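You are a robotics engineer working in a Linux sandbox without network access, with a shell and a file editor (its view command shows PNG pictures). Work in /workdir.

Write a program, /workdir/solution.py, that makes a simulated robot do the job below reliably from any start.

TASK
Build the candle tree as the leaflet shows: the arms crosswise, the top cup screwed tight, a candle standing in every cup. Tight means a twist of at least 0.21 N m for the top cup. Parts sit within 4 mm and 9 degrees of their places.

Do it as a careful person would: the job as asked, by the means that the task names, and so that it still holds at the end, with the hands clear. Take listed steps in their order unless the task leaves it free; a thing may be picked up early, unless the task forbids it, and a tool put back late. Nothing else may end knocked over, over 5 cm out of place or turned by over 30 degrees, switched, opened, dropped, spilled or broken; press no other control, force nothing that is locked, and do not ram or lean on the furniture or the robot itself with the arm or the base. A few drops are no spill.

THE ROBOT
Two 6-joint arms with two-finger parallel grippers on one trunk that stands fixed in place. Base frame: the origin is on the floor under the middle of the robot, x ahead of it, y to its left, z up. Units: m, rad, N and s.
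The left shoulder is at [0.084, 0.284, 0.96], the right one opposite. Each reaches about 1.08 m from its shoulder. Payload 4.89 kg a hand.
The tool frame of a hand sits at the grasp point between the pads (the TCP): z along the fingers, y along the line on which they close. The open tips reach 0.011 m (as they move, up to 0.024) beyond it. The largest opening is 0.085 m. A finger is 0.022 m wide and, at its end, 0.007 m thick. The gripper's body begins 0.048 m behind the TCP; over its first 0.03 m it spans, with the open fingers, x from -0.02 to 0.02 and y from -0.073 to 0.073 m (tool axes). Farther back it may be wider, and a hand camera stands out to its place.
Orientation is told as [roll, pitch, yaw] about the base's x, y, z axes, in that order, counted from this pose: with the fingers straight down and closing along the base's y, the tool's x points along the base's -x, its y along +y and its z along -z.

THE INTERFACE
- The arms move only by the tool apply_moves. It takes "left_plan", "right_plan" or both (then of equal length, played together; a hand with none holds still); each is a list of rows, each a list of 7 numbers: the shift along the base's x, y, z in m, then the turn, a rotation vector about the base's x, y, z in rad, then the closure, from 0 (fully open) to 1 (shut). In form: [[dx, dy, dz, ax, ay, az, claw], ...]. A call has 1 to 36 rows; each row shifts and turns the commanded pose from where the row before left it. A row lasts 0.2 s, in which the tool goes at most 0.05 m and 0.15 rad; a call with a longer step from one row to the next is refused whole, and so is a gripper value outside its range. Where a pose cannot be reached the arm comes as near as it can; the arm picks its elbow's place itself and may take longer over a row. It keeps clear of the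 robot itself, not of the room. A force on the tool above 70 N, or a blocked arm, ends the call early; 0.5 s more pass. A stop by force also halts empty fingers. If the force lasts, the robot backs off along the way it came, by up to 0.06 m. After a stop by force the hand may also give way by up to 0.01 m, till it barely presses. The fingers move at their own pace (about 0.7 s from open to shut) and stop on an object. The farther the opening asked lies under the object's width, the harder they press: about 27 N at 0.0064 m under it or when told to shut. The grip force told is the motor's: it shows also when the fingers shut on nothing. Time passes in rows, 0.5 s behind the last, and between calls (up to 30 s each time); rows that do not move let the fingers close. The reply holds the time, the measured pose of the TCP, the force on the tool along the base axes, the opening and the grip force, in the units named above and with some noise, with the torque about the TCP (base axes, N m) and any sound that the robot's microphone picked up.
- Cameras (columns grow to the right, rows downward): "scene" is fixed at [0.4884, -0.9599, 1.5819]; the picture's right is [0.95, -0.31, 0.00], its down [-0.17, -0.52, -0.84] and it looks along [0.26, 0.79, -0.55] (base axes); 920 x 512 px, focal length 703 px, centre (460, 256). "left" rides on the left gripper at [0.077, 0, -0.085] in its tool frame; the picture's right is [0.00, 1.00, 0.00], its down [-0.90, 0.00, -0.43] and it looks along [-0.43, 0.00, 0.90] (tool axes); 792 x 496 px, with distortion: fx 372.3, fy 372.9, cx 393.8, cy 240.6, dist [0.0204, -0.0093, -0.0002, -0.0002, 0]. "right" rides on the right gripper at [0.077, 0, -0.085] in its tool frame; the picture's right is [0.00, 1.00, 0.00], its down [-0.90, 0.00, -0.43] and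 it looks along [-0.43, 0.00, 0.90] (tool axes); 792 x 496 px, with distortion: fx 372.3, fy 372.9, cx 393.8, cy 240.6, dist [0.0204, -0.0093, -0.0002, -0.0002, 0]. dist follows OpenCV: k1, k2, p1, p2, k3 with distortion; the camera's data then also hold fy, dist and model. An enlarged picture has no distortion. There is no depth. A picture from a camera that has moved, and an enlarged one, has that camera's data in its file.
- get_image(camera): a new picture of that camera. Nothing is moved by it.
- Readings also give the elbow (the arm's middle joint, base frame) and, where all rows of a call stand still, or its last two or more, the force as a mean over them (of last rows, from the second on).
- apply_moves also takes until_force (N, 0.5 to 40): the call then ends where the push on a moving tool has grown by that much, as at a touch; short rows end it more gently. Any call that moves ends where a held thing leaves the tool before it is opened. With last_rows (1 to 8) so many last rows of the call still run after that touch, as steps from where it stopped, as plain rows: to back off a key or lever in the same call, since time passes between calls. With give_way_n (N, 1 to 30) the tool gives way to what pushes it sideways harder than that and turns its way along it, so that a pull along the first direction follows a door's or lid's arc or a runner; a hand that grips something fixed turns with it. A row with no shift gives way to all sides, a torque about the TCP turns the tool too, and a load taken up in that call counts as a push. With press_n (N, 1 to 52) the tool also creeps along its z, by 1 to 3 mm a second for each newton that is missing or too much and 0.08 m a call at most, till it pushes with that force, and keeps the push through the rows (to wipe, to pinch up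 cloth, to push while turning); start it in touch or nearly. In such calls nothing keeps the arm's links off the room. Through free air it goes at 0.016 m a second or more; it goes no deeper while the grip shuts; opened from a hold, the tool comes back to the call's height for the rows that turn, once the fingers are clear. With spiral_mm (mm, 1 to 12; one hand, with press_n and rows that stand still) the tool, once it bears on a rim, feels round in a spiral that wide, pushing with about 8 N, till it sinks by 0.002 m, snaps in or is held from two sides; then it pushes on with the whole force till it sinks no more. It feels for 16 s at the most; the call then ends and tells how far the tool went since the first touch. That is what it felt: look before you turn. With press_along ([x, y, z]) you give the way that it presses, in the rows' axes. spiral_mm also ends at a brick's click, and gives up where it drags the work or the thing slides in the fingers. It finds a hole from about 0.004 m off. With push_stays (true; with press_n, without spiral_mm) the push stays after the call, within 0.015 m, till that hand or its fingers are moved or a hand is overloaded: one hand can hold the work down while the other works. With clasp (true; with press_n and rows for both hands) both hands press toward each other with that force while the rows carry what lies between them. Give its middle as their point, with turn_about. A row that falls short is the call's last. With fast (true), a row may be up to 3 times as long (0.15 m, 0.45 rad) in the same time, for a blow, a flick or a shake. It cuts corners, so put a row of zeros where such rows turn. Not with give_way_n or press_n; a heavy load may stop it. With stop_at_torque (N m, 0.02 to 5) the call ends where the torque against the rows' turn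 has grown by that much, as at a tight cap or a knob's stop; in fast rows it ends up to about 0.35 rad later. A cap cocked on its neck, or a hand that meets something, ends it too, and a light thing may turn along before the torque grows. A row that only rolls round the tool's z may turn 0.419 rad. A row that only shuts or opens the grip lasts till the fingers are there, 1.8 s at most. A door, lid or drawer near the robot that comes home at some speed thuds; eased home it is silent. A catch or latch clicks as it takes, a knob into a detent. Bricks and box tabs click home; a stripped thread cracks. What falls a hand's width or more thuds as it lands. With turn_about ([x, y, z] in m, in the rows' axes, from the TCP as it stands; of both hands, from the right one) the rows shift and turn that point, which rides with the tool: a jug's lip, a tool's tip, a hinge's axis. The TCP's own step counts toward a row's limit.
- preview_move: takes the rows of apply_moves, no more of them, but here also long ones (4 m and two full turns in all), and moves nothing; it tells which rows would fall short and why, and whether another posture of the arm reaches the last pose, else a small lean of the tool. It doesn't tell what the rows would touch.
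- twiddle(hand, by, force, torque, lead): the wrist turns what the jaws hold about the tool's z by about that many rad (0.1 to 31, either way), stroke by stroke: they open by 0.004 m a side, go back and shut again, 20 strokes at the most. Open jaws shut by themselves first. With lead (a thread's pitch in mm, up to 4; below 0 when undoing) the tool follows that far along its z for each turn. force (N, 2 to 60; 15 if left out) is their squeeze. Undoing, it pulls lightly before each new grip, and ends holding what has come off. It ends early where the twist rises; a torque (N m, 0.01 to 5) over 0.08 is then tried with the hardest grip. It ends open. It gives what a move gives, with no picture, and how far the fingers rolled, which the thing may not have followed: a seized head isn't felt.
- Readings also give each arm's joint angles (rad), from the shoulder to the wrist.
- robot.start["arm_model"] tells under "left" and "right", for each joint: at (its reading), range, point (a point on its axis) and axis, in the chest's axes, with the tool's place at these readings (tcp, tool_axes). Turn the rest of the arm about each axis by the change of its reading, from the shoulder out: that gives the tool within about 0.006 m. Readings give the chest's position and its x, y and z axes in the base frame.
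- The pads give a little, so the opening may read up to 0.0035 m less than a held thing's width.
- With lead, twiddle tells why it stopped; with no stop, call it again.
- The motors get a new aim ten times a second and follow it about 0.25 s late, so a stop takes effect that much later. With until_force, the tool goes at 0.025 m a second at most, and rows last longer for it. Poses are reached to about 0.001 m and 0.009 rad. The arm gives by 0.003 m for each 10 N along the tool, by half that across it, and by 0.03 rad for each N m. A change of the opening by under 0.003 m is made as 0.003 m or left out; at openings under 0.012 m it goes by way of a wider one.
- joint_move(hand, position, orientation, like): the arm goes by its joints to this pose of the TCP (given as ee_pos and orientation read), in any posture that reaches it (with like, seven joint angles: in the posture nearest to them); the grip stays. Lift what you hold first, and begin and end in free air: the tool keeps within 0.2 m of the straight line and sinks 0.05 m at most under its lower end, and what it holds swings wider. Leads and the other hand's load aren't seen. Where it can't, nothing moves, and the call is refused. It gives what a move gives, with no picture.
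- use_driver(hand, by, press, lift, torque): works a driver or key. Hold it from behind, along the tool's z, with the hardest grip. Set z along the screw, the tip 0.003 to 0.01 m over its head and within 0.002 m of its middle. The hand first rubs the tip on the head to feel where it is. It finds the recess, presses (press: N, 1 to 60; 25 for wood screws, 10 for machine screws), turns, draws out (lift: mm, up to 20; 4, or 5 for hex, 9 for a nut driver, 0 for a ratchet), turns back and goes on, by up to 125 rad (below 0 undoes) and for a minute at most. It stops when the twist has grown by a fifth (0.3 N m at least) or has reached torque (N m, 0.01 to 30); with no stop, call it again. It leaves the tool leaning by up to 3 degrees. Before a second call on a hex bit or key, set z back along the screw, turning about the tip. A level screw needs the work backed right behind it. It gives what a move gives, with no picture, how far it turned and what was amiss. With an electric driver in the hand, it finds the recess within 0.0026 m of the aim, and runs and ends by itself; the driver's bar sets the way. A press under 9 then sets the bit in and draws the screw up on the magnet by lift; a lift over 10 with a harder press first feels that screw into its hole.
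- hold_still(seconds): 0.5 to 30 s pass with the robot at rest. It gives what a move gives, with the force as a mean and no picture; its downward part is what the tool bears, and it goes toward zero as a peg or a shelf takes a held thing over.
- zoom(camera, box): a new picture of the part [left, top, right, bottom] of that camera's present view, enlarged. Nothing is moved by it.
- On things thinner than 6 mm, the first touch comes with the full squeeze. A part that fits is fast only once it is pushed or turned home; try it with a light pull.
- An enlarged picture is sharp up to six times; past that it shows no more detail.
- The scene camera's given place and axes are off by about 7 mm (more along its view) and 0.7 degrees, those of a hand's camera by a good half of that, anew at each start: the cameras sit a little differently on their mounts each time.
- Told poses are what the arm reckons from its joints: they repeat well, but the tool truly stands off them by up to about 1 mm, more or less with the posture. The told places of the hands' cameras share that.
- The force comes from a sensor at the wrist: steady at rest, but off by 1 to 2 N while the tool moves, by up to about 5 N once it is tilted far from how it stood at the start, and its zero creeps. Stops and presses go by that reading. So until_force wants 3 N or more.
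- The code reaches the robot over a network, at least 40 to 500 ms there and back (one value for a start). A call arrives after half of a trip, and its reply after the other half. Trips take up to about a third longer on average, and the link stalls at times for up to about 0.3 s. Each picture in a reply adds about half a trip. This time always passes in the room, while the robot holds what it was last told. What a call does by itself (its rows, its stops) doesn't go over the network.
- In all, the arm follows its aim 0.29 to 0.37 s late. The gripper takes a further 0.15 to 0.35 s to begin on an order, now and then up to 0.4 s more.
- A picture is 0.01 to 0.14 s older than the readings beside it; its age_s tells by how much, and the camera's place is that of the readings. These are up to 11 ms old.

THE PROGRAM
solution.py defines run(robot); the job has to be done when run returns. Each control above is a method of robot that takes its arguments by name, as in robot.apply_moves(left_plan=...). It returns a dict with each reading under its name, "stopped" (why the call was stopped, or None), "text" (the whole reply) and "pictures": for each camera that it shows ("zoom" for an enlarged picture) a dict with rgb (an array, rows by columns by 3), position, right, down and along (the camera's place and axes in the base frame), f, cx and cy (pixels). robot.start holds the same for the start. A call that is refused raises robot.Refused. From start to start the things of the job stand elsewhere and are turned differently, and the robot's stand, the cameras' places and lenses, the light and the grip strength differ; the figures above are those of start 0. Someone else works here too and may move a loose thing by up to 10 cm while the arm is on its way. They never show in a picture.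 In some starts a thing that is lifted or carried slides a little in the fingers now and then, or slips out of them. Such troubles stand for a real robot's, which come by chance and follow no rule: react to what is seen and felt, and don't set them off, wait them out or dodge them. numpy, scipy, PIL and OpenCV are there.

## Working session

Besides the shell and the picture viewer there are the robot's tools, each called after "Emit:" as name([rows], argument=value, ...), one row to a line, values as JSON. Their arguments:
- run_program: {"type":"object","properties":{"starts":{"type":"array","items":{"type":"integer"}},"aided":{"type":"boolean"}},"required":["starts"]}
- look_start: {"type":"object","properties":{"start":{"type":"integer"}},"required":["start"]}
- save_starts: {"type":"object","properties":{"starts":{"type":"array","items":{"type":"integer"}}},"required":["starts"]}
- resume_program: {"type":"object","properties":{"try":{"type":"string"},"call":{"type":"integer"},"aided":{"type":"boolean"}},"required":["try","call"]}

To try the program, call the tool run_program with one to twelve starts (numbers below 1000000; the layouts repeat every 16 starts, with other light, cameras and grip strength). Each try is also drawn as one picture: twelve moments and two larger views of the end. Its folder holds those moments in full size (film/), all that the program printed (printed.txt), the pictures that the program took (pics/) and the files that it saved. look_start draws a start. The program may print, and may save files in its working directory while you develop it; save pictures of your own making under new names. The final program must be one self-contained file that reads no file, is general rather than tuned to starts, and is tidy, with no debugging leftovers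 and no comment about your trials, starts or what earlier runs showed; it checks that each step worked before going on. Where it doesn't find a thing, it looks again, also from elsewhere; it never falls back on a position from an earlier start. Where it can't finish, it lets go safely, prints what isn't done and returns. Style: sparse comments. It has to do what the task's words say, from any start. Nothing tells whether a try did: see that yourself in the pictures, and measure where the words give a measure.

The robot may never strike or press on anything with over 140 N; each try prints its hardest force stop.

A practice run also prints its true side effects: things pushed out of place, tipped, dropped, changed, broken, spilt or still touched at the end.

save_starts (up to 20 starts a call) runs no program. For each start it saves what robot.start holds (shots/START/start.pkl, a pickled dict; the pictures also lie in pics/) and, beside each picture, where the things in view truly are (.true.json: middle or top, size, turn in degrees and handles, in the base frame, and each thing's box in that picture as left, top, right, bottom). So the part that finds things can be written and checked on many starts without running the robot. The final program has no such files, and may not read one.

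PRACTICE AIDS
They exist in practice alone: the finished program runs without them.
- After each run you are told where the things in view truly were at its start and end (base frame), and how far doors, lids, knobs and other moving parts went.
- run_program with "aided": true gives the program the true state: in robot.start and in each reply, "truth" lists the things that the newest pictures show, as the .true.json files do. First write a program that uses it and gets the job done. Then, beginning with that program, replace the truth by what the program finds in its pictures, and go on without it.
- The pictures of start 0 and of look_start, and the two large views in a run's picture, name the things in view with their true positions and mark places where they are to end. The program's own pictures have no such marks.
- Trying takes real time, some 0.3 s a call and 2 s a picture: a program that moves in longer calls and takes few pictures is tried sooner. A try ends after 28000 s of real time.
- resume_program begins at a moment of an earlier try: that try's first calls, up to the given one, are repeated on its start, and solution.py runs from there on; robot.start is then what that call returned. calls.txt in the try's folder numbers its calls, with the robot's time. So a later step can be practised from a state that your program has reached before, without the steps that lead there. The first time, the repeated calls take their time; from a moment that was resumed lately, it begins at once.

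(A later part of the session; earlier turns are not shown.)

```bash
cd /workdir; sed -n 560,1060p solution.py
```

```text
            if len(corners) > 2:
                cv2.fillConvexPoly(mask, cv2.convexHull(self.project(corners).astype(np.int32)), 0)
        return mask

    def edges(self, kind, T, solids, reach):
        """For the visible outline of a part: the colour steps found across it, within reach."""
        points, directions = outline(kind, apply(inv(T), self.eye[None])[0])
        points, directions = apply(T, points), directions @ T[:3, :3].T
        normals = np.cross(directions, unit(points - self.eye))
        keep = self.sees(points, solids) & (norm(normals, axis=1) > 0.15)
        if keep.sum() < 8:
            return None
        points, normals = points[keep], unit(normals[keep])
        pixel = (points - self.eye) @ self.T[:3, 2] / self.focal[0]
        step = np.maximum(0.6 * pixel, reach / 30)
        half = int(reach / np.median(step)) + 7
        across = step[:, None] * np.arange(-half, half + 1)
        lines = points[:, None] + across[..., None] * normals[:, None]
        along = (2 * step[:, None] * np.cross(normals, unit(points - self.eye)))[:, None]
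        colours = sum(self.sample(lines + k * along) for k in (-1, 0, 1)) / 3
        change = colours[:, 3:] - colours[:, :-3]
        relative = change / ((colours[:, 3:] + colours[:, :-3]) / 2 + 20)
        shade = relative.mean(2)
        strength = np.sqrt(shade ** 2 + 6 * ((relative - shade[..., None]) ** 2).sum(2))
        size = norm(change, axis=2) + 1e-6
        before, here, after = size[:, :-2], size[:, 1:-1], size[:, 2:]
        peak = (here >= before) & (here > after)
        shift = np.where(peak, (after - before) / np.maximum(2 * (2 * here - before - after), 1e-6), 0)
        strength = peak * strength[:, 1:-1] ** 2
        return points, normals, pixel, across[:, 2:-3] + (0.5 + shift) * step[:, None], strength / (strength + 0.2 ** 2)


def rod_turn(views, foot):
    """The turn of the square rod, from where its long edges show in enlarged views."""
    across, turns = np.arange(-140, 141) * 0.00005, np.arange(90) * DEG
    corners = apply(spin(turns[:, None] + np.arange(4) * np.pi / 2), np.array([[0.004, -0.0033, 0], [0.004, 0.0033, 0]])).reshape(90, 8, 3)
    score = np.zeros(90)
    for view in views:
        to_eye = (view.eye - foot.T[:3, 3]) * [1, 1, 0]
        side = np.cross(Z, unit(to_eye))
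        points = foot.T[:3, 3] + across[:, None] * side + np.linspace(0.06, 0.137, 64)[:, None, None] * Z
        strip = view.sample(points, cv2.INTER_CUBIC).reshape(4, 16, -1, 3).mean(1)
        steps = np.sqrt(norm(np.gradient(cv2.GaussianBlur(strip, (7, 1), 1.5), axis=1), axis=2)).mean(0)
        for i, near in enumerate(corners @ unit(to_eye)):
            at = corners[i] @ side / (1 - near / norm(to_eye))
            ends = [at.argmin(), at.argmax()]
            shown = at[near >= np.interp(at, at[ends], near[ends]) - 1e-9]
            pattern = np.exp(-0.5 * ((across[12:-12, None] - shown) / 0.00012) ** 2).max(1)
            score[i] += np.correlate(steps - np.median(steps), unit(pattern)).max()
    return turns[score.argmax()]


def twist(points, normals, T):
    """How a small shift and turn of frame T, in its own axes, moves points along their normals."""
    return np.hstack([normals @ T[:3, :3], np.cross(points - T[:3, 3], normals) @ T[:3, :3]])


def spread(shift, turn):
    return np.r_[np.broadcast_to(shift, 3), np.broadcast_to(turn, 3)].astype(float)


class Unknown:
    """A pose to be fitted; it may depart from its first value by about sigma, along the axes of a frame."""

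    def __init__(self, owner, key, axes, sigma):
        self.owner, self.key, self.axes, self.sigma = owner, key, axes, sigma
        self.first, self.change = getattr(owner, key), np.zeros(6)
        self.local = self.first @ inv(owner.T) @ axes if key == 'place' else axes

    def move(self, change):
        self.change = self.change + change
        setattr(self.owner, self.key, self.local @ frame(self.change[:3], self.change[3:]) @ inv(self.local) @ self.first)


def resting(thing, shift=0.01, turn=0.3, height=0.0003, tilt=0.001):
    return Unknown(thing, 'place', frame(thing.middle), spread([shift, shift, height], [tilt, tilt, turn]))


def fit(views, parts, reach, others=(), shared=(), level=None, hidden=0.0):
    """Moves the unknowns till the parts' outlines lie on edges.

    Returns each part's share of matched outline, which tends to `hidden` where little of it can be seen.
    """
    unknowns = [*parts, *shared]
    at = {id(u.owner): slice(6 * i, 6 * i + 6) for i, u in enumerate(unknowns)}
    prior = np.diag(np.concatenate([u.sigma for u in unknowns]) ** 2)
    if level:
        heights = np.arange(len(parts)) * 6 + 2
        prior[np.ix_(heights, heights)] += level ** 2
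    stiffness = inv(prior)
    things = {*others, *(u.owner for u in parts)}
    for window in (reach, reach / 3, 0):
        rows = []
        for part, view in itertools.product(parts, views):
            thing = part.owner
            solids = solids_of(things - {thing}) + view.load * (thing.base is not view.hand)
            found = view.edges(thing.kind, thing.T, solids, 2 * window + 0.0006)
            if found:
                points, normals, pixel, offsets, strength = found
                J = np.zeros((len(points), len(prior)))
                for carrier in parts:
                    if carries(carrier.owner, thing):
                        J[:, at[id(carrier.owner)]] = twist(points, normals, carrier.axes @ frame(carrier.change[:3]))
                for owner in (view, view.hand):
                    if id(owner) in at:
                        J[:, at[id(owner)]] = -twist(points, normals, view.T)
                rows.append((thing, view, J, np.hypot(0.6 * pixel, 0.0002), offsets, strength))
        so_far, step = np.concatenate([u.change for u in unknowns]), np.zeros(len(prior))
        for width in np.geomspace(1, 0.25, 7) * window:
            A, b = stiffness.copy(), -stiffness @ so_far
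            support = {part.owner: [] for part in parts}
            for thing, view, J, noise, offsets, strength in rows:
                miss = offsets - (J @ step)[:, None]
                weights = strength * np.exp(-0.5 * miss ** 2 / (noise ** 2 + width ** 2)[:, None])
                total = weights.sum(1) + 1e-9
                trust = total / (total + 0.15) / (4 * noise ** 2 + width ** 2)
                A += J.T @ (trust[:, None] * J)
                b += J.T @ (trust * (weights * offsets).sum(1) / total)
                support[thing].append(total / (total + 0.15))
            step = np.linalg.solve(A, b)
        for u in unknowns:
            u.move(step[at[id(u.owner)]])
    return [np.concatenate([np.full(10, hidden), *shares]).mean() for shares in support.values()]


# Share of its outline that must lie on edges: for a part to be worth a closer look, where it is expected, and elsewhere.
MAYBE, SEEN, FOUND = 0.45, 0.5, 0.6


def ramp(value, low, high):
    return np.clip((value - low) / (high - low), 0, 1)


def likeness(kind, colours):
    """How much each pixel looks like the stuff that a thing is made of."""
    red, yellow, bright = np.moveaxis(np.float32(colours), -1, 0)
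    if kind == 'leaflet':
        return ramp(-yellow, 0.2, 0.3) * ramp(bright, 0, 0.3)
    if kind == 'candle':
        return ramp(yellow, 0.15, 0.35) * ramp(-red, -0.17, -0.07)
    brass = ramp(yellow, 0.35, 0.65) * ramp(red, 0.08, 0.2)
    paint = ramp(red - yellow, 0.35, 0.6)
    return brass if kind == 'top cup' else paint if kind == 'foot' else np.maximum(paint, brass)


def marks(kind):
    """Points within a thing, and how far beside them its surroundings begin."""
    if kind == 'leaflet':
        return np.array([x * X + s * (SHEET[2] - SHEET[1]) for x in np.linspace(-0.2, 0.2, 9) for s in (0.04, 0.3, 0.55)]), 0.025
    if kind in SPAN:
        return np.array([[x, y, 0.01] for x in np.linspace(-1, 1, 13) * (SPAN[kind] + 0.006) for y in (-0.005, 0.005)]), 0.018
    if kind == 'candle':
        return np.array([[x, 0, z] for z in (0.026, 0.042, 0.058, 0.072) for x in (-0.003, 0.003)]), 0.02
    height, radius = (0.018, 0.044) if kind == 'foot' else (0.016, 0.009)
    return rim(height, radius)[::3, 0], 0.016 + radius / 4


def laid(kind, slope=90):
    """The pose of a part on its side."""
    if kind in SPAN:
        return frame([0, 0.009, 0.015], slope * DEG * X)
    return frame(WIDTH[kind] / 2 * Z, slope * DEG * Y) @ frame(-HEIGHT[kind] / 2 * Z)


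def rests(kind):
    """The ways in which a part may come to rest, on the table or on something else."""
    if kind in SPAN:
        return [frame(), frame(0.01 * Z), frame(CUP_RIM * Z, np.pi * X), laid(kind)]
    if kind == 'candle':
        return [frame(), frame(RACK_TOP * Z), *raised(laid(kind), np.array([0, 0.5, 1]) * RACK_TOP)]
    return [frame(), laid(kind), laid(kind, 62 if kind == 'bead' else 180)]


def askew(thing, table):
    return lean(thing.T) > 0.02 or thing.T[2, 3] > table.height + RACK_FLOOR + 0.002


def racked(thing, table):
    return thing.kind == 'candle' and thing.base is None and lean(thing.T) < 0.5 and thing.T[2, 3] > table.height + RACK_FLOOR / 2


class Map:
    """What some views show over the table, seen from above, leaving out the known things."""

    def __init__(self, views, known, table, cell):
        self.views, self.height, self.cell = views, table.height, cell
        xs, ys = (np.arange(low - 0.01, high + 0.01, cell) for low, high in zip(table.low, table.high))
        self.grid = np.stack(np.broadcast_arrays(xs[:, None], ys, 0.0), -1)
        self.masks = [view.uncovered(known) for view in views]
        self.solids = solids_of(known)

    def votes(self, kind, heights):
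        """Mean likeness at some heights, and whether any view shows the place."""
        total = np.zeros((len(heights), *self.grid.shape[:2], 2), np.float32)
        for view, mask in zip(self.views, self.masks):
            layers = np.dstack([likeness(kind, view.colours) * mask, mask])
            for level, height in zip(total, heights):
                level += cv2.remap(layers, view.project(self.grid + height * Z), None, cv2.INTER_LINEAR)
        return total[..., 0] / np.maximum(total[..., 1], 1e-3), np.minimum(total[..., 1], 1)

    def slopes(self, height):
        """Mean rise in brightness along x and along y."""
        total = 0
        for view, mask in zip(self.views, self.masks):
            bright = np.where(mask, view.colours @ np.float32([1 / 3, 2 / 3, 1]), np.nan)
            slope = np.gradient(cv2.remap(bright, view.project(self.grid + height * Z), None, cv2.INTER_LINEAR, borderValue=np.nan))
            total = total + np.array([np.nan_to_num(slope), np.isfinite(slope)])
        return total[0] / np.maximum(total[1], 1)

    def bead_scores(self, height):
        """Beads are nearly as pale as the table, so they are told by their sharp round outline."""
        centres, total = self.grid + height * Z, 0
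        for view, mask in zip(self.views, self.masks):
            pale = view.colours @ np.float32([-2, -2, 1])
            dy, dx = np.gradient(cv2.GaussianBlur(pale, (0, 0), 0.8) - cv2.GaussianBlur(pale, (0, 0), 3))
            rays = unit(centres - view.eye)
            right = unit(np.cross(view.T[:3, 1], rays))
            middle, u, v = (view.project(centres + BEAD_RADIUS * d) for d in (0, right, np.cross(rays, right)))
            for c, s in spin(np.arange(16) * np.pi / 8)[:, :2, 0].astype(np.float32):
                step = cv2.dilate(ramp(-c * dx - s * dy, 0.015, 0.05), np.ones((4, 4)))
                total = total + cv2.remap(np.dstack([step * mask, mask]), middle + c * (u - middle) + s * (v - middle), None, cv2.INTER_LINEAR)
        return total[..., 0] / (total[..., 1] + 6) * (distance_to(self.solids, centres) > 0.012)

    def colour_scores(self, kind, rest):
        """Likeness within a thing less that around it, at the best turn for each place."""
        inside, reach = marks(kind)
        inside = apply(rest, inside)
        around = (inside[:, None] + reach * spin(np.arange(8) * np.pi / 4)[:, :3, 0]).reshape(-1, 3)
        around = around[distance_to(Thing(kind, rest).solids(), around) > 0.005]
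        points, n = np.vstack([inside, around[::len(around) // 40 + 1]]), len(inside)
        heights, layer = np.unique(np.round(points[:, 2] / 0.004), return_inverse=True)
        votes, seen = self.votes(kind, heights * 0.004)
        cells = np.argwhere(cv2.blur(votes[layer[norm(inside[:, :2], axis=1).argmin()]], (7, 7)) > 0.25)
        turns = np.arange(1 if kind in WIDTH and abs(rest[2, 2]) > 0.9 else 72) * 5 * DEG
        scores = []
        for offsets in apply(spin(turns), points):
            at = np.clip(cells[:, None] + np.round(offsets[:, :2] / self.cell).astype(int), 0, np.array(votes.shape[1:]) - 1)
            weight = seen[layer, at[..., 0], at[..., 1]]
            value = weight * votes[layer, at[..., 0], at[..., 1]]
            scores.append(value[:, :n].sum(1) / np.maximum(weight[:, :n].sum(1), 0.7 * n)
                          - (value[:, n:].sum(1) + 1) / (weight[:, n:].sum(1) + 2))
        best = np.zeros((2, *votes.shape[1:]))
        best[:, cells[:, 0], cells[:, 1]] = np.max(scores, 0), turns[np.argmax(scores, 0)]
        return best

    def matches(self, kind, rest, count):
        """Poses that may suit a thing which rests as given (its height included), the likeliest first."""
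        if kind == 'bead':
            score, turn = self.bead_scores(Thing(kind, rest).middle[2]), np.zeros(self.grid.shape[:2])
        else:
            score, turn = self.colour_scores(kind, frame(self.height * Z) if kind == 'top cup' else rest)
        if abs(rest[2, 2]) > 0.9:
            variants = [frame()]
        elif kind in ('bead', 'top cup'):
            variants = spin(np.arange(12) * np.pi / 6)
        else:
            variants = [frame(x * X, turn * Z) for x in (-0.01, 0, 0.01) for turn in (0, np.pi)]
        for _ in range(count):
            best = np.unravel_index(score.argmax(), score.shape)
            if score[best] > 0.15:
                yield from frame(self.grid[best], turn[best] * Z) @ variants @ rest
            score[norm(self.grid - self.grid[best], axis=2) < max(0.02, 5 * self.cell)] = 0


class Table:
    def __init__(self):
        self.height = 0.75
        self.low, self.high = np.array([0.4, -0.8]), np.array([1.3, 0.9])

    def find_edges(self, views, foot):
        """The front edge and the ends are the sharpest drops in brightness around the foot."""
        plan = Map(views, [foot], Table(), 0.005)
        xs, ys = plan.grid[:, 0, 0], plan.grid[0, :, 1]
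        along_x, along_y = plan.slopes(self.height)
        front = xs[(np.median(along_x[:, np.abs(ys) < 0.45], 1) * (xs < foot.T[0, 3] - 0.02)).argmax()]
        rise = np.median(along_y[np.abs(xs - front - 0.2) < 0.15], 0)
        self.low = np.array([front, ys[(rise * (ys < foot.T[1, 3])).argmax()]])
        self.high[1] = ys[(rise * (ys > foot.T[1, 3])).argmin()]

    def margin(self, T):
        return np.minimum(T[..., :2, 3] - self.low, self.high - T[..., :2, 3]).min(-1)


def guess(kind, views, known, table, ways, count):
    """Things of a kind that the views may show besides the known ones."""
    plan = Map(views, known, table, 0.008 if kind == 'leaflet' else 0.0025)
    return [Thing(kind, T) for rest in ways for T in plan.matches(kind, raised(rest, table.height), 2 * count + 3)]


def sift(guesses, views, known, table, least, reach=0.004):
    """Fits the guesses; returns the best one for each place where one fits well enough, the best first."""
    supports, things = {}, []
    for thing in guesses:
        rack = [Thing('rack', frame([*thing.T[:2, 3], table.height]))] * bool(racked(thing, table))
        slack = {'height': 0.01, 'tilt': 0.2} if askew(thing, table) else {}
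        wider = 0.003 * (thing.kind in SPAN and bool(slack))
        supports[thing] = fit(views, [resting(thing, turn=0.5, **slack)], reach + wider, known + rack)[0] - 0.03 * bool(slack)
    for thing in sorted(guesses, key=supports.get, reverse=True):
        if supports[thing] > least and table.margin(frame(thing.middle)) > 0.005 and not any(same_place(thing, t) for t in things):
            things.append(thing)
    return things


def same_place(a, b):
    return norm(a.middle - b.middle) < 0.018


def find(kind, views, known, table, count=1):
    """The things of a kind that the views show standing upright, candles in their rack."""
    guesses = guess(kind, views, known, table, [frame(RACK_FLOOR * (kind == 'candle') * Z)], count)
    return sift(guesses, views, known, table, *((0.4, 0.013) if kind == 'leaflet' else (FOUND,)))[:count]


def symmetries(kind):
    """Turns of a part that make no difference."""
    count = 2 if kind in SPAN else 4 if kind == 'foot' else 24
    turns = spin(np.arange(count) * 2 * np.pi / count)
    return np.concatenate([turns, turns @ frame(BEAD_HEIGHT * Z, np.pi * X)]) if kind == 'bead' else turns


def alike(T, kind):
    turns = symmetries(kind)
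    return T @ turns[turns[:, 2, 2] > 0]


def fallen(thing):
    return (abs(thing.T[2, 2]) if thing.kind == 'bead' else thing.T[2, 2]) < 0.8


def grips(thing, to_table):
    """Ways to hold a thing: a cost, the thing's pose in the tool's frame, and its width between the pads."""
    kind = thing.kind

    def depth(height, tilt, corner):
        """How near the fingertips a point at this height must lie for them to stay off the ground."""
        return max(0.0235 - (height - corner * np.sin(abs(tilt) * DEG)) / np.cos(tilt * DEG), 0.008)

    def grip(x, height, tilt, yaw=0.0, width=WIDTH.get(kind), above=0.0015, cost=0.0):
        shift = frame([-0.004 * np.sin(tilt * DEG), 0, -depth(height - above, tilt, 0.008)])
        return cost + 0.0002 * abs(tilt), inv(pointing([x, 0, height], yaw, tilt * DEG) @ shift), width

    def fallen_grip(height, tilt, slope):
        off_axis = min(abs(tilt), 180 - abs(tilt))
        deep = max(depth(WIDTH[kind] / 2 - 0.002, slope - off_axis, 0.011), depth(height - 0.0015, min(off_axis, 65), 0.011))
        return 0.0002 * abs(tilt), inv(pointing([0, 0, height], 0, tilt * DEG) @ frame(-deep * Z)), WIDTH[kind]

    height = 0.062 if kind == 'candle' else 0.014
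    if kind == 'foot':
        return [grip(0, 0.12, tilt) for tilt in (0, 15, 30)]
    if kind in SPAN and fallen(thing):
        return [(0, inv(pointing([SPAN[kind], 0, CUP_RIM], yaw * DEG, tilt * DEG) @ frame(-0.0165 * Z)), 0.028)
                for tilt in (45, -45, 36, -36, 54, -54) for yaw in (90, -90) if to_table]
    if kind in SPAN:
        neck = min(0.044, SPAN[kind] - 0.028)
        ways = [grip(0, 0.008, tilt, width=0.028) for tilt in (0, 12, 22, 30, -12, -22)]
        ways += [grip(x, 0.008, tilt, width=0.022, cost=0.007) for tilt in (0, 15, 30) for x in (neck, -neck)]
        return ways + [grip(SPAN[kind], 0.02, tilt, yaw * np.pi / 6, 0.028, above=0.013, cost=0.012)
                       for tilt in (0, 20) for yaw in range(12) if to_table]
    if kind == 'top cup' and not to_table:
        return [] if fallen(thing) else [grip(0, 0.016, 0, above=0.004)]
    if fallen(thing):
        slope = np.arccos(abs(thing.T[2, 2])) / DEG
        tilts = (36, 45, 55, 65, 90, 105, 120, 135) if slope > 30 else (125, 135)
        return [fallen_grip(min(height, 0.05), sign * tilt, slope) for tilt in tilts for sign in (1, -1)]
    if kind == 'top cup':
        return [grip(0, 0.016, tilt, above=0.004) for tilt in (0, 12, 24, 36)]
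    return [grip(0, height, tilt) for tilt in (0, 12, 24, 30, 36, 42)]


def rate(hand, poses, grip, rise, gap, solids, table):
    """Scores of a thing's poses, come to from straight above, by room, reach and view; below zero where they won't do."""
    score, poses, balls = np.full(len(poses), -1.0), poses @ inv(grip), finger_balls(gap)
    ways = raised(poses[:, None], np.linspace(0, max(rise, HOVER), int(rise / 0.025) + 4))
    spare, roll = (a.reshape(ways.shape[:2]) for a in hand.posture(ways.reshape(-1, 4, 4))[:2])
    lowest = (apply(poses, balls[:, :3])[..., 2] - balls[:, 3]).min(1) - table.height
    usable = (spare.min(1) > 0) & (lowest > -0.001) & (np.abs(poses[:, 2, 1]) < 0.25) & (poses[:, 2, 2] < -0.3)
    if usable.any():
        fingers, body = (a.reshape(usable.sum(), -1).min(1) for a in
                         hand.room(ways[usable].reshape(-1, 4, 4), balls, solids, table.height))
        worth = (np.minimum(body, 0.012) + 3 * np.minimum(fingers, 0.005) + np.minimum(spare[usable].min(1), 0.02) / 2
                 + 0.01 * hand.sight(ways[usable], grip, solids).min(1) + 0.001 * (np.pi - np.abs(roll[usable, 0])))
        score[usable] = np.where((fingers > 0.001) & (body > 0.003), worth, -1)
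    return score


def best_pose(hand, poses, grip, width, rise, solids, table):
    """Of the poses that a thing may have, the one best for this grip: score, pose and opening of the fingers."""
    best = -1, None, None
    for extra, cost in ((0.02, 0), (0.013, 0.004), (0.008, 0.01)):
        if best[0] < AMPLE - cost:
            scores = rate(hand, poses, grip, rise, width + extra, solids, table) - cost
            if scores.max() > max(best[0], 0):
                best = scores.max(), poses[scores.argmax()], width + extra
    return best


@dataclasses.dataclass
class Transfer:
    score: float
    hand: Hand
    thing: Thing
    grip: np.ndarray
    width: float
    source: np.ndarray  # the thing's pose, turned as it is to be gripped
    opening: float
    spot: np.ndarray = None  # where it goes, if that is a place on the table


def plan(hands, thing, goals, rise, things, table, to_table=False):
    """The best way for one hand to take a thing and set it down in one of the goal poses, or None."""
    solids = solids_of(other for other in things if other is not thing)
    level = np.arctan2(thing.T[2, 1], thing.T[2, 0]) if thing.kind in WIDTH and fallen(thing) else 0
    sources = thing.T @ spin(level) @ symmetries(thing.kind)
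    best = Transfer(0, *[None] * 6)
    for (cost, grip, width), hand in itertools.product(sorted(grips(thing, to_table), key=lambda way: way[0]), hands):
        if best.score < AMPLE - cost:
            score, source, opening = best_pose(hand, sources, grip, width, HOVER, solids, table)
            if score - cost > best.score:
                score = min(score, best_pose(hand, goals, grip, width, rise, solids, table)[0]) - cost
                if score > best.score:
                    best = Transfer(score, hand, thing, grip, width, source, opening)
    return best if best.hand else None


def free_spots(hands, thing, things, table):
    """Upright poses for a thing on the table, with room around it and in easy reach, the best first."""
    xs, ys = (np.arange(low, high, 0.03) for low, high in zip(table.low, table.high))
    turns = np.arange(6 if thing.kind in SPAN else 1) * np.pi / 6
    spots = np.array([frame([x, y, table.height]) @ spin(turn) for x in xs for y in ys for turn in turns])
    balls = part_balls(thing.kind)
    points = apply(spots, balls[:, :3])
    solids = solids_of(other for other in things if other is not thing)
    room = np.minimum(*(distance_to(solids, points + height * Z, 0.12) - balls[:, 3] for height in (0, 0.08))).min(1)
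    reach = np.max([norm(spots[:, :2, 3] - hand.shoulder[:2], axis=1) for hand in hands], 0)
    margin = table.margin(frame(points)).min(1)
    merit = room + 0.5 * np.minimum(margin, 0.13) - 0.1 * flat_distance(spots, thing.T) - np.maximum(reach - 0.86, 0)
    merit[(room < 0.02) | (margin < 0.05)] = -np.inf
    while merit.max() > -np.inf:
        spot = spots[merit.argmax()]
        yield spot
        merit[(flat_distance(spots, spot) < 0.05) & (spots[:, 0, 0] == spot[0, 0])] = -np.inf


def relay(hands, thing, goals, rise, things, table):
    """A transfer to a spot on the table from which the thing can be brought to its goal (if it has one), or None."""
    others = [other for other in things if other is not thing]
    for spot in itertools.islice(free_spots(hands, thing, things, table), 12):
        transfer = plan(hands, thing, alike(spot, thing.kind), HOVER, things, table, to_table=True)
        onward = transfer if goals is None else transfer and plan(hands, Thing(thing.kind, spot), goals, rise, others, table)
        if onward:
            return dataclasses.replace(transfer, score=min(transfer.score, onward.score), spot=spot)
    return None


def choose(hands, parts, goal, rise, things, table):
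    """The best transfer that brings one of the parts to the goal or nearer to it, or None."""
    best = None
    for way, enough in ((plan, 0.025), (relay, 0)):
        for thing in sorted(parts, key=lambda t: flat_distance(t.T, goal)):
            option = way(hands, thing, alike(goal, thing.kind), rise, things, table)
            if option and (best is None or option.score > best.score + 0.001):
                best = option
            if best and best.score > AMPLE - 0.004:
                break
        if best and best.score > enough:
            break
    return best


def make_way(hands, thing, things, table):
    """A transfer that may help to get at a thing, or None: it is laid another way round, or a neighbour is set aside."""
    kind, others = thing.kind, [other for other in things if other is not thing]
    for spot in itertools.islice(free_spots(hands, thing, things, table), 3 * fallen(thing)):
        uprights = alike(spot, kind)
        for lying in spot @ spin(np.arange(6) * np.pi / 3 if kind in WIDTH else [0, np.pi]) @ laid(kind):
            transfer = plan(hands, thing, alike(lying, kind), HOVER, things, table, to_table=True)
            if transfer and plan(hands, Thing(kind, lying), uprights, HOVER, others, table, to_table=True):
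                return dataclasses.replace(transfer, spot=lying)
    gaps = {t: clearance(kind, thing.T, [t]) for t in others if t.kind in STACK and t.base is None}
    transfers = (relay(hands, t, None, 0, things, table) for t in sorted(gaps, key=gaps.get) if gaps[t] < 0.05)
    return next(filter(None, transfers), None)


def options(hands, step, things, table):
    """Transfers toward a step, or None for those that won't do, the best first; what has fallen is picked up first."""
    goal, parts = first(step.on, things).T @ step.place, loose(step.kind, things)
    for group in (list(filter(fallen, parts)), [thing for thing in parts if not fallen(thing)]):
        yield choose(hands, group, goal, step.rise, things, table)
        yield from (make_way(hands, thing, things, table) for thing in group)


@dataclasses.dataclass
class Step:
    kind: str
    on: str
    place: np.ndarray
    rise: float  # how far above its place the part is clear of rod or cup

    def fulfilled(self, things):
        thing = Thing(self.kind, self.place)
        thing.base = first(self.on, things)
```

```bash
cd /workdir; sed -n 1060,1340p solution.py
```

```text
        thing.base = first(self.on, things)
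        return thing


def leaflet_steps(quarter):
    steps, height = [], DOME
    for kind in STACK:
        place = spin((quarter + (kind == 'medium arm')) * np.pi / 2) @ frame(height * Z)
        steps.append(Step(kind, 'foot', place, ROD_TOP + 0.008 - height))
        height += HEIGHT[kind]
    steps += [Step('candle', arm, frame([x, 0, ARM_THICK]), 0.023) for arm, span in SPAN.items() for x in (span, -span)]
    return steps + [Step('candle', 'top cup', frame(TOP_CUP_FLOOR * Z), 0.023)]


def first(kind, things):
    return next((thing for thing in things if thing.kind == kind), None)


def loose(kind, things):
    return [thing for thing in things if thing.kind == kind and thing.base is None]


def clearance(kind, T, things):
    balls = part_balls(kind)
    return (distance_to(solids_of(things), apply(T, balls[:, :3])) - balls[:, 3]).min(-1)


def in_the_way(site, things):
    return [t for t in things if t.kind in STACK and t.base is None and clearance('foot', site, [t]) < 0.02]


def set_aside(hands, thing, site, things, table):
    """A transfer that takes a thing away from where the foot is to go, or None."""
    return relay(hands, thing, None, 0, things + [Thing('foot', site)], table)


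def rehearse(hands, site, quarter, things, table, least):
    """The score of the hardest step if the tree is built at this site; gives up once it falls to the least."""
    things = [Thing(t.kind, t.T) for t in things]
    foot, worst = first('foot', things), 1
    if flat_distance(site, foot.T) > 0.01:
        for thing in in_the_way(site, things):
            transfer = set_aside(hands, thing, site, things, table)
            if transfer is None:
                return -1
            thing.put(transfer.spot)
        if not plan(hands, foot, alike(site, 'foot'), HOVER, things, table):
            return -1
        foot.put(site)
    for step in leaflet_steps(quarter):
        base = first(step.on, things)
        goal = base.T @ step.place
        if not loose(step.kind, things):
            things.append(step.fulfilled(things))
            continue
        transfer = choose(hands, loose(step.kind, things), goal, step.rise, things, table)
        if transfer is None or transfer.score <= least:
            return -1
        transfer.thing.put(goal, base)
        if clearance(step.kind, goal, [t for t in things if not carries(foot, t)]) < 0.012:
            return -1
        worst = min(worst, transfer.score)
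    return worst


def choose_site(hands, foot, things, table):
    """Where the foot should stand, as near as may be to where it is, and along which of its axes the long arm goes."""
    shifts = np.array([[x, y, 0] for x in np.arange(-8, 9) for y in np.arange(-8, 9)]) * 0.025
    sites, moved = frame(shifts) @ foot.T, shifts.any(1)
    cost = moved * (0.008 + 0.03 * norm(shifts, axis=1) + [0.003 * len(in_the_way(site, things)) for site in sites])
    reach = np.min([norm(sites[:, :2, 3] - hand.shoulder[:2], axis=1) for hand in hands], 0)
    room = clearance('foot', sites, [t for t in things if t.kind not in ('foot', *STACK)])
    usable = (reach < 0.875) & (~moved | (room > 0.03) & (table.margin(sites) > 0.09))
    order = [i for i in np.argsort(cost) if usable[i]][:40]
    best = 0, next((sites[i] for i in order if reach[i] < 0.8), foot.T), 0
    for i, quarter in itertools.product(order, (0, 1)):
        if best[0] > AMPLE - 0.009 - cost[i]:
            break
        score = rehearse(hands, sites[i], quarter, things, table, best[0] + cost[i]) - cost[i]
        if score > best[0]:
            best = score, sites[i], quarter
    return best[1:]


KIT = {'leaflet': 1, 'long arm': 1, 'medium arm': 1, 'short arm': 1, 'candle': 7, 'top cup': 1, 'bead': 3}
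SCAN = [(0.74, 0.46), (0.96, 0.46), (0.96, 0.12), (0.74, 0.12), (0.74, -0.38), (0.96, -0.35), (0.88, -0.06)]


class Job:
    def __init__(self, robot):
        self.troubles = Trouble, robot.Refused
        self.hands = [Hand(robot, 'left'), Hand(robot, 'right')]
        self.table = Table()
        self.things = []  # all that is known, but for what a hand holds
        self.doubted = set()  # things that were not as expected from near
        self.steps = leaflet_steps(0)
        self.calibrated = self.tight = self.checked = False

    @property
    def foot(self):
        return first('foot', self.things)

    @property
    def tree(self):
        return [thing for thing in self.things if carries(self.foot, thing)]

    @property
    def near_hand(self):
        return self.hands[int(self.foot.T[1, 3] < 0)]

    def undone(self):
        def done(step):
            return any(t.kind == step.kind and t.base and t.base.kind == step.on and norm((t.place - step.place)[:3, 3]) < 0.01
                       for t in self.things)
        return [step for step in self.steps if not done(step)]

    def missing(self):
        counts = {kind: count - sum(t.kind == kind for t in self.things) for kind, count in KIT.items()}
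        return {kind: count for kind, count in counts.items() if count > 0}

    # Getting about

    def park(self, hand):
        if flat_distance(hand.aim, hand.home) > 0.01:
            hand.travel(hand.home, solids_of(self.things), self.table.height)

    def go(self, hand, goal):
        self.park(self.hands[hand is self.hands[0]])
        hand.travel(goal, solids_of(self.things), self.table.height)

    def first_clear(self, hand, poses, room):
        poses = np.array(poses)
        clear = np.minimum(*hand.room(poses, hand.balls, solids_of(self.things), self.table.height)) > room
        return next(iter(poses[clear & (hand.posture(poses)[0] > 0.002)]), None)

    # Looking

    def look_at(self, hand, point, distance, roll=0.0, tilt=0):
        """A view of a point, or none if the camera can't be brought there."""
        poses = []
        for more_tilt, farther in itertools.product((0, 8, 16, 24, 32, 40), (0, 0.04, 0.08)):
            T = pointing([0, 0, 0], hand.bearing(point), (tilt + more_tilt) * DEG) @ spin(roll)
            poses.append(frame(point - apply(T @ hand.camera, (distance + farther) * Z[None])[0]) @ T)
        pose = self.first_clear(hand, [T for T in poses if T[2, 3] > self.table.height + 0.17] or poses, 0.025)
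        if pose is None:
            return []
        self.go(hand, pose)
        return [hand.see()]

    def scan(self, roll):
        return [view for x, y in SCAN
                for view in self.look_at(self.hands[y < 0], np.array([x, y, self.table.height]), 0.43, roll, -10)]

    def look_closely(self, point):
        hand = self.hands[int(point[1] < 0)]
        return [hand.zoom(view, point, 0.5) for roll in (-1, 1) for view in self.look_at(hand, point, 0.26, roll)]

    def circle_foot(self, hands):
        """Views of the foot from several sides, and enlarged ones of its rod."""
        views, zooms = [], []
        for hand, (roll, tilt) in itertools.product(hands, ((-1.6, 0), (0, 25), (1.6, 0))):
            for view in self.look_at(hand, self.foot.T[:3, 3] + 0.08 * Z, 0.25, roll, tilt):
                views.append(view)
                zooms += [hand.zoom(view, self.foot.T[:3, 3] + 0.1 * Z, 1 / 3)] if roll else []
        return views, zooms

    def circle_tree(self):
        return [view for roll in (-1, 0, 1) for view in self.look_at(self.near_hand, self.foot.T[:3, 3] + 0.13 * Z, 0.3, roll, 10)]

    def calibrate(self, views):
        """Finds the table's height, the foot and the other things, and how the cameras sit on their mounts."""
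        for hand in self.hands:
            hand.wood = np.median(np.concatenate([v.tints()[v.uncovered([]) > 0][::20] for v in views if v.hand is hand]), 0)
        mounts = [Unknown(hand, 'mount', hand.mount, spread(0.004, 0.008)) for hand in self.hands]
        plan = Map(views, [], Table(), 0.005)
        height = max(np.arange(0.6, 0.9, 0.01), key=lambda h: plan.colour_scores('foot', frame(h * Z))[0].max())
        self.things = [Thing('foot', T) for T in plan.matches('foot', frame(height * Z), 1)]
        if not self.things or fit(views, [resting(self.foot, turn=0.001, height=0.02)], 0.015, shared=mounts)[0] < SEEN:
            raise Trouble('the foot is not in sight')
        self.table.height = self.foot.T[2, 3]
        self.table.find_edges(views, self.foot)
        self.find_standing(views, ['leaflet'])
        near, zooms = self.circle_foot(self.hands[::-1])
        views = views + near
        shared = mounts + [Unknown(view, 'error', view.error, spread(0.0003, 0.0007)) for view in views]
        if fit(views, [resting(self.foot, turn=0.001, height=0.01)], 0.012, shared=mounts)[0] < SEEN:
            raise Trouble('the foot has moved')
        self.foot.put(frame(self.foot.T[:3, 3], rod_turn(zooms, self.foot) * Z))
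        fit(views, [resting(self.foot, turn=0.001, height=0.01)], 0.003, shared=shared)
        self.table.height = self.foot.T[2, 3]
        self.find_standing(views, KIT)
        parts = [resting(t, turn=0.001 if t is self.foot else 0.1) for t in self.things if t.kind in ('foot', *HEIGHT)]
        fit(views, parts, 0.002, self.things, shared, level=0.005)
        self.table.height = self.foot.T[2, 3]
        self.calibrated = True

    def find_standing(self, views, kinds):
        for kind, count in self.missing().items():
            if kind in kinds:
                self.things += find(kind, views, [t for t in self.things if t.kind != 'rack'], self.table, count)
        # The rack is told by the candles that stand in it.
        feet = np.array([t.T[:3, 3] for t in self.things if racked(t, self.table)])
        rack = loose('rack', self.things)
        if len(feet) and distance_to(solids_of(rack), feet).max() > -0.003 or len(feet) == KIT['candle']:
            middle, (length, width), turn = cv2.minAreaRect(np.float32(feet[:, :2]))
            self.things = [t for t in self.things if t not in rack]
            self.things.append(Thing('rack', frame([*middle, self.table.height], (turn + 90 * (length < width)) * DEG * Z)))

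    def find_missing(self, views):
        """Looks for parts that were moved or dropped, and then from near to see how they lie."""
        self.find_standing(views, ['leaflet', 'candle'])
        for kind, count in self.missing().items():
            guesses = guess(kind, views, self.things, self.table, rests(kind), count) if kind in HEIGHT else []
            for likely in sift(guesses, views, self.things, self.table, MAYBE)[:count + 2]:
                if kind in self.missing():
                    near = self.look_closely(likely.middle) or views
                    self.things += sift([g for g in guesses if same_place(g, likely)], near, self.things, self.table,
                                        FOUND if near is views else SEEN, 0.003)[:1]

    def sight_tree(self, views, turn=0.003, hidden=0.0):
        """Corrects the places of the foot and of what it bears; returns how well each was seen."""
        parts = [resting(t, 0.003, turn) if t is self.foot else resting(t, 0.0005, 0.05 if t.kind in SPAN else 0.001)
                 for t in self.tree]
        support = dict(zip(self.tree, fit(views, parts, 0.003, self.things, hidden=hidden)))
        return support

    def sight_turn(self, views, most=90):
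        """Finds how far the tree has turned, by its arms."""
        def match(T):
            arms = [Thing(t.kind, T @ t.place) for t in self.tree if t.kind in SPAN]
            return sum(fit(views, [resting(arm, 0.001, 0.02) for arm in arms], 0.004))

        self.foot.put(max(self.foot.T @ spin(np.arange(-most, most, 5) * DEG), key=match))
        return self.sight_tree(views, 0.1)

    def find_foot(self, views):
        """Finds the foot again after it was moved; its turn is told by the arms, or else by the rod."""
        foot = self.foot
        plan = Map(views, [t for t in self.things if t.kind in ('rack', 'leaflet')], self.table, 0.0025)
        for T in plan.matches('foot', frame(self.table.height * Z), 1):
            foot.put(frame(T[:3, 3], heading(foot.T) * Z))
        fit(views, [resting(foot, turn=0.001)], 0.01, self.things)
        near, zooms = self.circle_foot([self.near_hand])
        fit(near, [resting(foot, turn=0.001)], 0.003, self.things)
        if first('long arm', self.tree):
            self.sight_turn(near)
        else:
            foot.put(foot.T @ spin((rod_turn(zooms, foot) - heading(foot.T) + np.pi / 4) % (np.pi / 2) - np.pi / 4))
        if self.sight_tree(near)[foot] < SEEN:
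            raise Trouble('the foot is not in sight')

    def inspect_tree(self):
        """Notes from near by which cups have their candles, and whether a lost part has dropped into its place."""
        views = self.circle_tree()
        support = self.sight_tree(views)
        self.things = [t for t in self.things if t.kind != 'candle' or support.get(t, 1) > SEEN]
        for step in [step for i, step in enumerate(self.undone()) if i == 0 or step.kind == 'candle']:
            if step.kind in self.missing() and step.kind != 'top cup' and first(step.on, self.tree):
                thing = step.fulfilled(self.tree)
                seen, = fit(views, [resting(thing, 0.0005, 0.05)], 0.002, self.things)
                self.things += [thing] if seen > SEEN else []
        return support

    def take_stock(self, views):
        """Forgets what is no longer where it was, and looks for it."""
        support = self.sight_tree(views)
        if support[self.foot] < SEEN or support.get(first('long arm', self.tree), 1) < SEEN:
            self.find_foot(views)
        parts = [t for kind in HEIGHT for t in loose(kind, self.things)]
        if parts:
            support = dict(zip(parts, fit(views, [resting(t, 0.002, 0.03) for t in parts], 0.002, self.things)))
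            self.things = [t for t in self.things if t not in support or support[t] > SEEN and t not in self.doubted]
        if first('candle', self.tree):
            self.inspect_tree()
        self.find_missing(views)
        if self.missing():
            self.inspect_tree()

    def look_around(self, roll):
        views = self.scan(roll)
        if self.calibrated:
```

```bash
cd /workdir; sed -n 1340,1620p solution.py
```

```text
        if self.calibrated:
            self.take_stock(views)
        else:
            self.calibrate(views)
        if self.missing():
            self.find_missing(views + self.scan(1.2 if roll <= 0 else -1.2))

    def sight_loose(self, hand, thing):
        unknown = resting(thing, 0.003, 0.001 if thing is self.foot else 0.05, tilt=0.05 if askew(thing, self.table) else 0.001)
        support, = fit([hand.see()], [unknown], 0.003, self.things, hidden=FOUND)
        if support < SEEN:
            self.doubted.add(thing)
            raise Trouble(f'the {thing.kind} is not where it was')

    def sight_held(self, hand, view, knocked=False):
        """Measures how the part lies in the fingers: it may have slid along the pads, and tilted if it was knocked."""
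        thing, before, results = hand.held, hand.held.place, []
        sigma = spread([0.001, 0.0004, 0.001], [0.004, 0.03 if knocked else 0.006, 0.01])
        for x, z in itertools.product((0, -0.003, 0.003), repeat=2):
            thing.place = frame([x, 0, z]) @ before
            support, = fit([view], [Unknown(thing, 'place', hand.T @ frame(0.01 * Z), sigma)], 0.002, self.things)
            results.append((support - 0.03 * bool(results), thing.place))
            if results[0][0] > 0.7:
                break
        support, thing.place = max(results, key=lambda result: result[0])

    # Handling

    def take(self, transfer):
        hand, thing = transfer.hand, transfer.thing
        thing.put(transfer.source)
        hand.open(transfer.opening)
        self.go(hand, raised(thing.T @ inv(transfer.grip), HOVER))
        self.sight_loose(hand, thing)
        try:
            hand.settle(raised(thing.T @ inv(transfer.grip), HOVER), 0.0015)
            hand.slide(thing.T @ inv(transfer.grip), 0.005, until_force=6)
            self.sight_loose(hand, thing)
            if norm((hand.T - thing.T @ inv(transfer.grip))[:3, 3]) > 0.004:
                raise Trouble(f'the fingers could not get around the {thing.kind}')
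            hand.settle(thing.T @ inv(transfer.grip), 0.001)
            hand.open(0)
            if abs(hand.gap - transfer.width) > 0.004:
                raise Trouble(f'the fingers did not close on the {thing.kind}')
        except Trouble:
            self.doubted.add(thing)
            hand.open(transfer.opening)
            hand.lift(HOVER)
            raise
        self.things.remove(thing)
        height = max((0.035, 0.025), key=lambda h: min(clearance(thing.kind, raised(thing.T, h), self.things), 0.005))
        thing.put(thing.T, hand)
        thing.place[1, 3] = transfer.grip[1, 3]
        hand.held, hand.width = thing, hand.gap
        hand.lift(height)

    def lower(self, hand, goal):
        """Lowers the held part till it touches; returns how far it is then above the goal."""
        hand.slide(raised(hand.aim, -over(hand.held, goal) - 0.003), 0.003, until_force=4)
        return over(hand.held, goal)

    def seat(self, hand, goal):
        """Lowers the held part over the rod or into a cup, easing it in where it catches; tells whether it got there."""
        push, entered = (5, 0.0125) if hand.held.kind == 'candle' else (7, 0.005)
        for _ in range(4):
            before = over(hand.held, goal)
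            if self.lower(hand, goal) > 0.003:
                hand.press(push, 8, give_way_n=1)
            if over(hand.held, goal) > entered:
                hand.press(push, 2, spiral_mm=4)
            if not 0.003 < over(hand.held, goal) < before - 0.001:
                break
        return over(hand.held, goal) < (0.004 if hand.held.kind == 'top cup' else 0.007)

    def let_go(self, hand, opening, rise, T, base=None):
        thing, hand.held = hand.held, None
        thing.put(T, base)
        self.things.append(thing)
        hand.open(opening)
        hand.lift(max(rise, HOVER))

    def set_down(self, hand, spots):
        """Puts the held part on the first of the spots that the hand can get to."""
        thing = hand.held
        for spot in spots:
            _, goal, opening = best_pose(hand, alike(spot, thing.kind), thing.place, hand.width, 0, solids_of(self.things), self.table)
            if goal is not None:
                break
        else:
            raise Trouble(f'no place to put the {thing.kind} down')
        self.go(hand, raised(goal @ inv(thing.place), 0.03))
        if thing.kind != 'foot':
            self.sight_held(hand, hand.see())
        hand.settle(raised(goal @ inv(thing.place), 0.02))
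        if self.lower(hand, goal) > 0.009:
            hand.lift(0.03)
            self.things.append(Thing('obstacle', goal))
            raise Trouble(f'something is under the {thing.kind}')
        self.let_go(hand, opening, 0, goal)
        self.sight_loose(hand, thing)

    def mount(self, hand, step):
        """Brings the held part to its place on the tree."""
        thing, base = hand.held, first(step.on, self.things)
        goals = alike(base.T @ step.place, step.kind)
        if step.kind == 'top cup':
            goals = goals[np.abs(hand.posture(goals @ inv(thing.place))[1] + 2.3) < 0.3]
        _, goal, opening = best_pose(hand, goals, thing.place, hand.width, step.rise, solids_of(self.things), self.table)
        if goal is None:
            raise Trouble(f'the {step.kind} lies badly in the fingers')
        place = inv(base.T) @ goal
        if not any(self.insert(hand, step, base, place @ spin(turn * DEG), turn != 0) for turn in (0, 4, -4)):
            raise Trouble(f'the {step.kind} does not go to its place')
        if step.kind == 'top cup':
            self.screw(hand, base.T @ place)
            support = self.sight_turn([hand.see()], 45)[thing]
        else:
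            self.let_go(hand, opening, step.rise, base.T @ place, base)
            support = self.sight_tree([hand.see()])[thing]
        if support < SEEN and not (step.kind == 'top cup' and self.tight):
            self.things.remove(thing)
            raise Trouble(f'the {step.kind} is not seen in its place')

    def insert(self, hand, step, base, place, again):
        """Lines the held part up over its place and lowers it; if it doesn't go in, lifts it off again."""
        thing = hand.held

        def above(height):
            return raised(base.T @ place @ inv(thing.place), step.rise + height)

        sides = [above(up) @ frame(side * Y) for up in (0.008, 0.025) for side in (0.035, -0.035)]
        beside = self.first_clear(hand, sorted(sides, key=lambda T: -hand.sight(T, inv(T) @ above(0) @ thing.place, solids_of(self.things))), 0.006)
        views = []
        for pose in [above(0.004)] if beside is None else [beside, above(0.004)]:
            self.go(hand, pose)
            views.append(hand.see())
            self.sight_held(hand, views[-1], again)
            if self.sight_tree(views, hidden=FOUND)[base] < SEEN:
                raise Trouble(f'the {base.kind} is not where it was')
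        hand.settle(above(0))
        if step.kind == 'top cup':
            if self.seat(hand, raised(base.T @ place, THREAD)):
                return self.engage(hand)
        elif self.seat(hand, base.T @ place):
            return True
        return hand.sticks(max((above(0.004) - hand.T)[2, 3], 0.012))

    def engage(self, hand):
        """Turns the top cup onto its thread under a light push; tells whether it then withstands a light pull."""
        hand.follow(hand.aim @ spin(np.linspace(0.1, FIRST_TURN, 36)), press_n=6)
        hand.aim = hand.T
        holds = hand.sticks(0.018)
        if not holds:
            hand.follow(hand.aim @ spin(np.linspace(-0.1, -FIRST_TURN, 36)))
        return holds

    def screw(self, hand, T):
        """Runs the top cup down to just short of its seat and tightens it."""
        cup, hand.held = hand.held, None
        seated = T @ inv(cup.place)
        cup.put(T, self.foot)
        self.things.append(cup)
        turn = 2 * np.pi * THREAD / PITCH - FIRST_TURN
        for _ in range(8):
            stopped = hand.call('twiddle', hand=hand.name, by=min(turn, 31) if turn > 0.3 else 12, force=15, lead=1000 * PITCH)
            hand.aim, turn = hand.T, turn - hand.state['fingers rolled']
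            if (stopped or turn <= 0.3) and self.tighten(hand, seated[2, 3] + 0.005):
                self.tight = True
                break
        hand.lift(HOVER)

    def tighten(self, hand, level):
        """Turns the top cup till the wrist feels enough twist, pushing down so that the foot doesn't turn along."""
        hand.open(WIDTH['top cup'] + 0.012)
        hand.slide(raised(hand.aim, level - hand.aim[2, 3]) @ spin(-2 - hand.posture(hand.aim[None])[1][0]))
        unloaded = np.mean([hand.twist(0) for _ in range(4)])
        hand.open(0)
        hand.follow([raised(hand.aim, -0.006)])
        torques = np.zeros(1)
        while len(torques) < 36 and (torques > TIGHT).sum() < 5:
            torques = np.append(torques, hand.twist(0.12 if torques[-1] < 0.2 else 0.04) - unloaded)
        hand.follow([raised(hand.aim, 0.006)])
        hand.open(WIDTH['top cup'] + 0.012)
        return (torques > TIGHT).sum() == 5

    # The job

    def bring(self, transfer, spot=None):
        if transfer is None:
            raise Trouble('the foot cannot be brought within reach')
        self.take(transfer)
        self.set_down(transfer.hand, [transfer.spot if spot is None else spot])

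    def site_foot(self):
        """Moves the foot, if need be, to where the whole tree is within reach."""
        foot = self.foot
        site, quarter = choose_site(self.hands, foot, self.things, self.table)
        if flat_distance(site, foot.T) > 0.01:
            for thing in in_the_way(site, self.things):
                self.bring(set_aside(self.hands, thing, site, self.things, self.table))
            self.bring(plan(self.hands, foot, alike(site, 'foot'), 0, self.things, self.table), site)
            foot.put(frame(foot.T[:3, 3], heading(site) * Z))
        self.steps = leaflet_steps(quarter)

    def do(self, step):
        for _ in range(5):
            transfer = next(filter(None, options(self.hands, step, self.things, self.table)), None)
            if transfer is None:
                break
            if transfer.spot is None:
                self.take(transfer)
                return self.mount(transfer.hand, step)
            self.bring(transfer)
        raise Trouble(f'no {step.kind} can be brought to its place')

    def check(self):
        support = self.inspect_tree()
        if self.undone() or min(support[t] for t in support if t.kind in SPAN) < SEEN:
            raise Trouble('a part is not seen in its place')
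        self.checked = True

    def empty(self, hand):
        if hand.held:
            self.set_down(hand, itertools.islice(free_spots(self.hands, hand.held, self.things, self.table), 30))

    def back_off(self, trouble):
        """Frees the fingers after a slip, and takes the hands straight up as far as there is room."""
        if isinstance(trouble, Slip):
            trouble.hand.open(trouble.hand.width + 0.008)
            if trouble.thing.kind == 'foot':
                T = trouble.thing.T
                trouble.thing.put(frame([*T[:2, 3], self.table.height], heading(T) * Z))
                self.things.append(trouble.thing)
        for hand in self.hands:
            way = raised(hand.aim, np.arange(0.01, self.table.height + 0.22 - hand.aim[2, 3], 0.01))
            hand.follow(list(itertools.takewhile(lambda T: self.first_clear(hand, [T], -0.002) is not None, way)))

    def work(self):
        """Does the steps; after a trouble it takes a new look and goes on, as long as that gets it further."""
        tries, left = 0, len(self.steps)
        while tries < 5 and not self.checked:
            try:
                for hand in self.hands:
                    self.empty(hand)
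                self.look_around((0, 0, 0.7, -0.7, 0)[tries])
                if len(self.tree) == 1:
                    self.site_foot()
                while self.undone():
                    self.do(self.undone()[0])
                self.check()
            except self.troubles as trouble:
                print(f'Trouble: {trouble}')
                with contextlib.suppress(*self.troubles):
                    self.back_off(trouble)
                tries, left = 1 if len(self.undone()) < left else tries + 1, min(left, len(self.undone()))

    def leave(self):
        for hand in self.hands:
            with contextlib.suppress(*self.troubles):
                self.empty(hand)
            with contextlib.suppress(*self.troubles):
                if hand.held:
                    self.lower(hand, frame(self.table.height * Z))
                    self.let_go(hand, hand.width + 0.01, 0, hand.held.T)
                self.park(hand)

    def report(self):
        for step in self.undone():
            print(f'Not done: {step.kind} on the {step.on}')
        if not self.tight:
            print('Not done: screwing the top cup tight')
        print('The candle tree is built.' if self.checked and self.tight else 'The candle tree is not finished.')


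def run(robot):
    job = Job(robot)
    job.work()
    job.leave()
    job.report()
```

```bash
cd /workdir; grep -n "support = dict(zip(self.tree" -A4 dev/p7_job.py; grep -n "support, thing.place = max" -A3 dev/p7_job.py; python -m pyflakes solution.py 2>&1 | head; awk '{ if (length($0) > 135) print FILENAME": "FNR": "length($0) }' solution.py; grep -n "open(\|pickle\|truth\|#dev\|log(" solution.py | grep -v "hand.open\|def open"
```

```text
143:        support = dict(zip(self.tree, fit(views, parts, 0.003, self.things, hidden=hidden)))
144-        note('  tree', [(t.kind, round(q, 2), (u.change[:3] * 1000).round(1).tolist(), round(u.change[5] / DEG, 1)) for (t, q), u in zip(support.items(), parts) if q])  #dev
145-        return support
146-
147-    def sight_turn(self, views, most=90):
229:        support, thing.place = max(results, key=lambda result: result[0])
230-        note('  held', thing.kind, round(support, 2), (thing.place - before)[:3, 3] * 1000, turn_between(before, thing.place) / DEG, audit(thing))  #dev
231-
232-    # Handling
python3.13: No module named pyflakes
solution.py: 595: 139
solution.py: 780: 143
solution.py: 1471: 148
538:        logs = np.log(cv2.GaussianBlur(np.float32(self.rgb), (0, 0), 1) + 10)
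```

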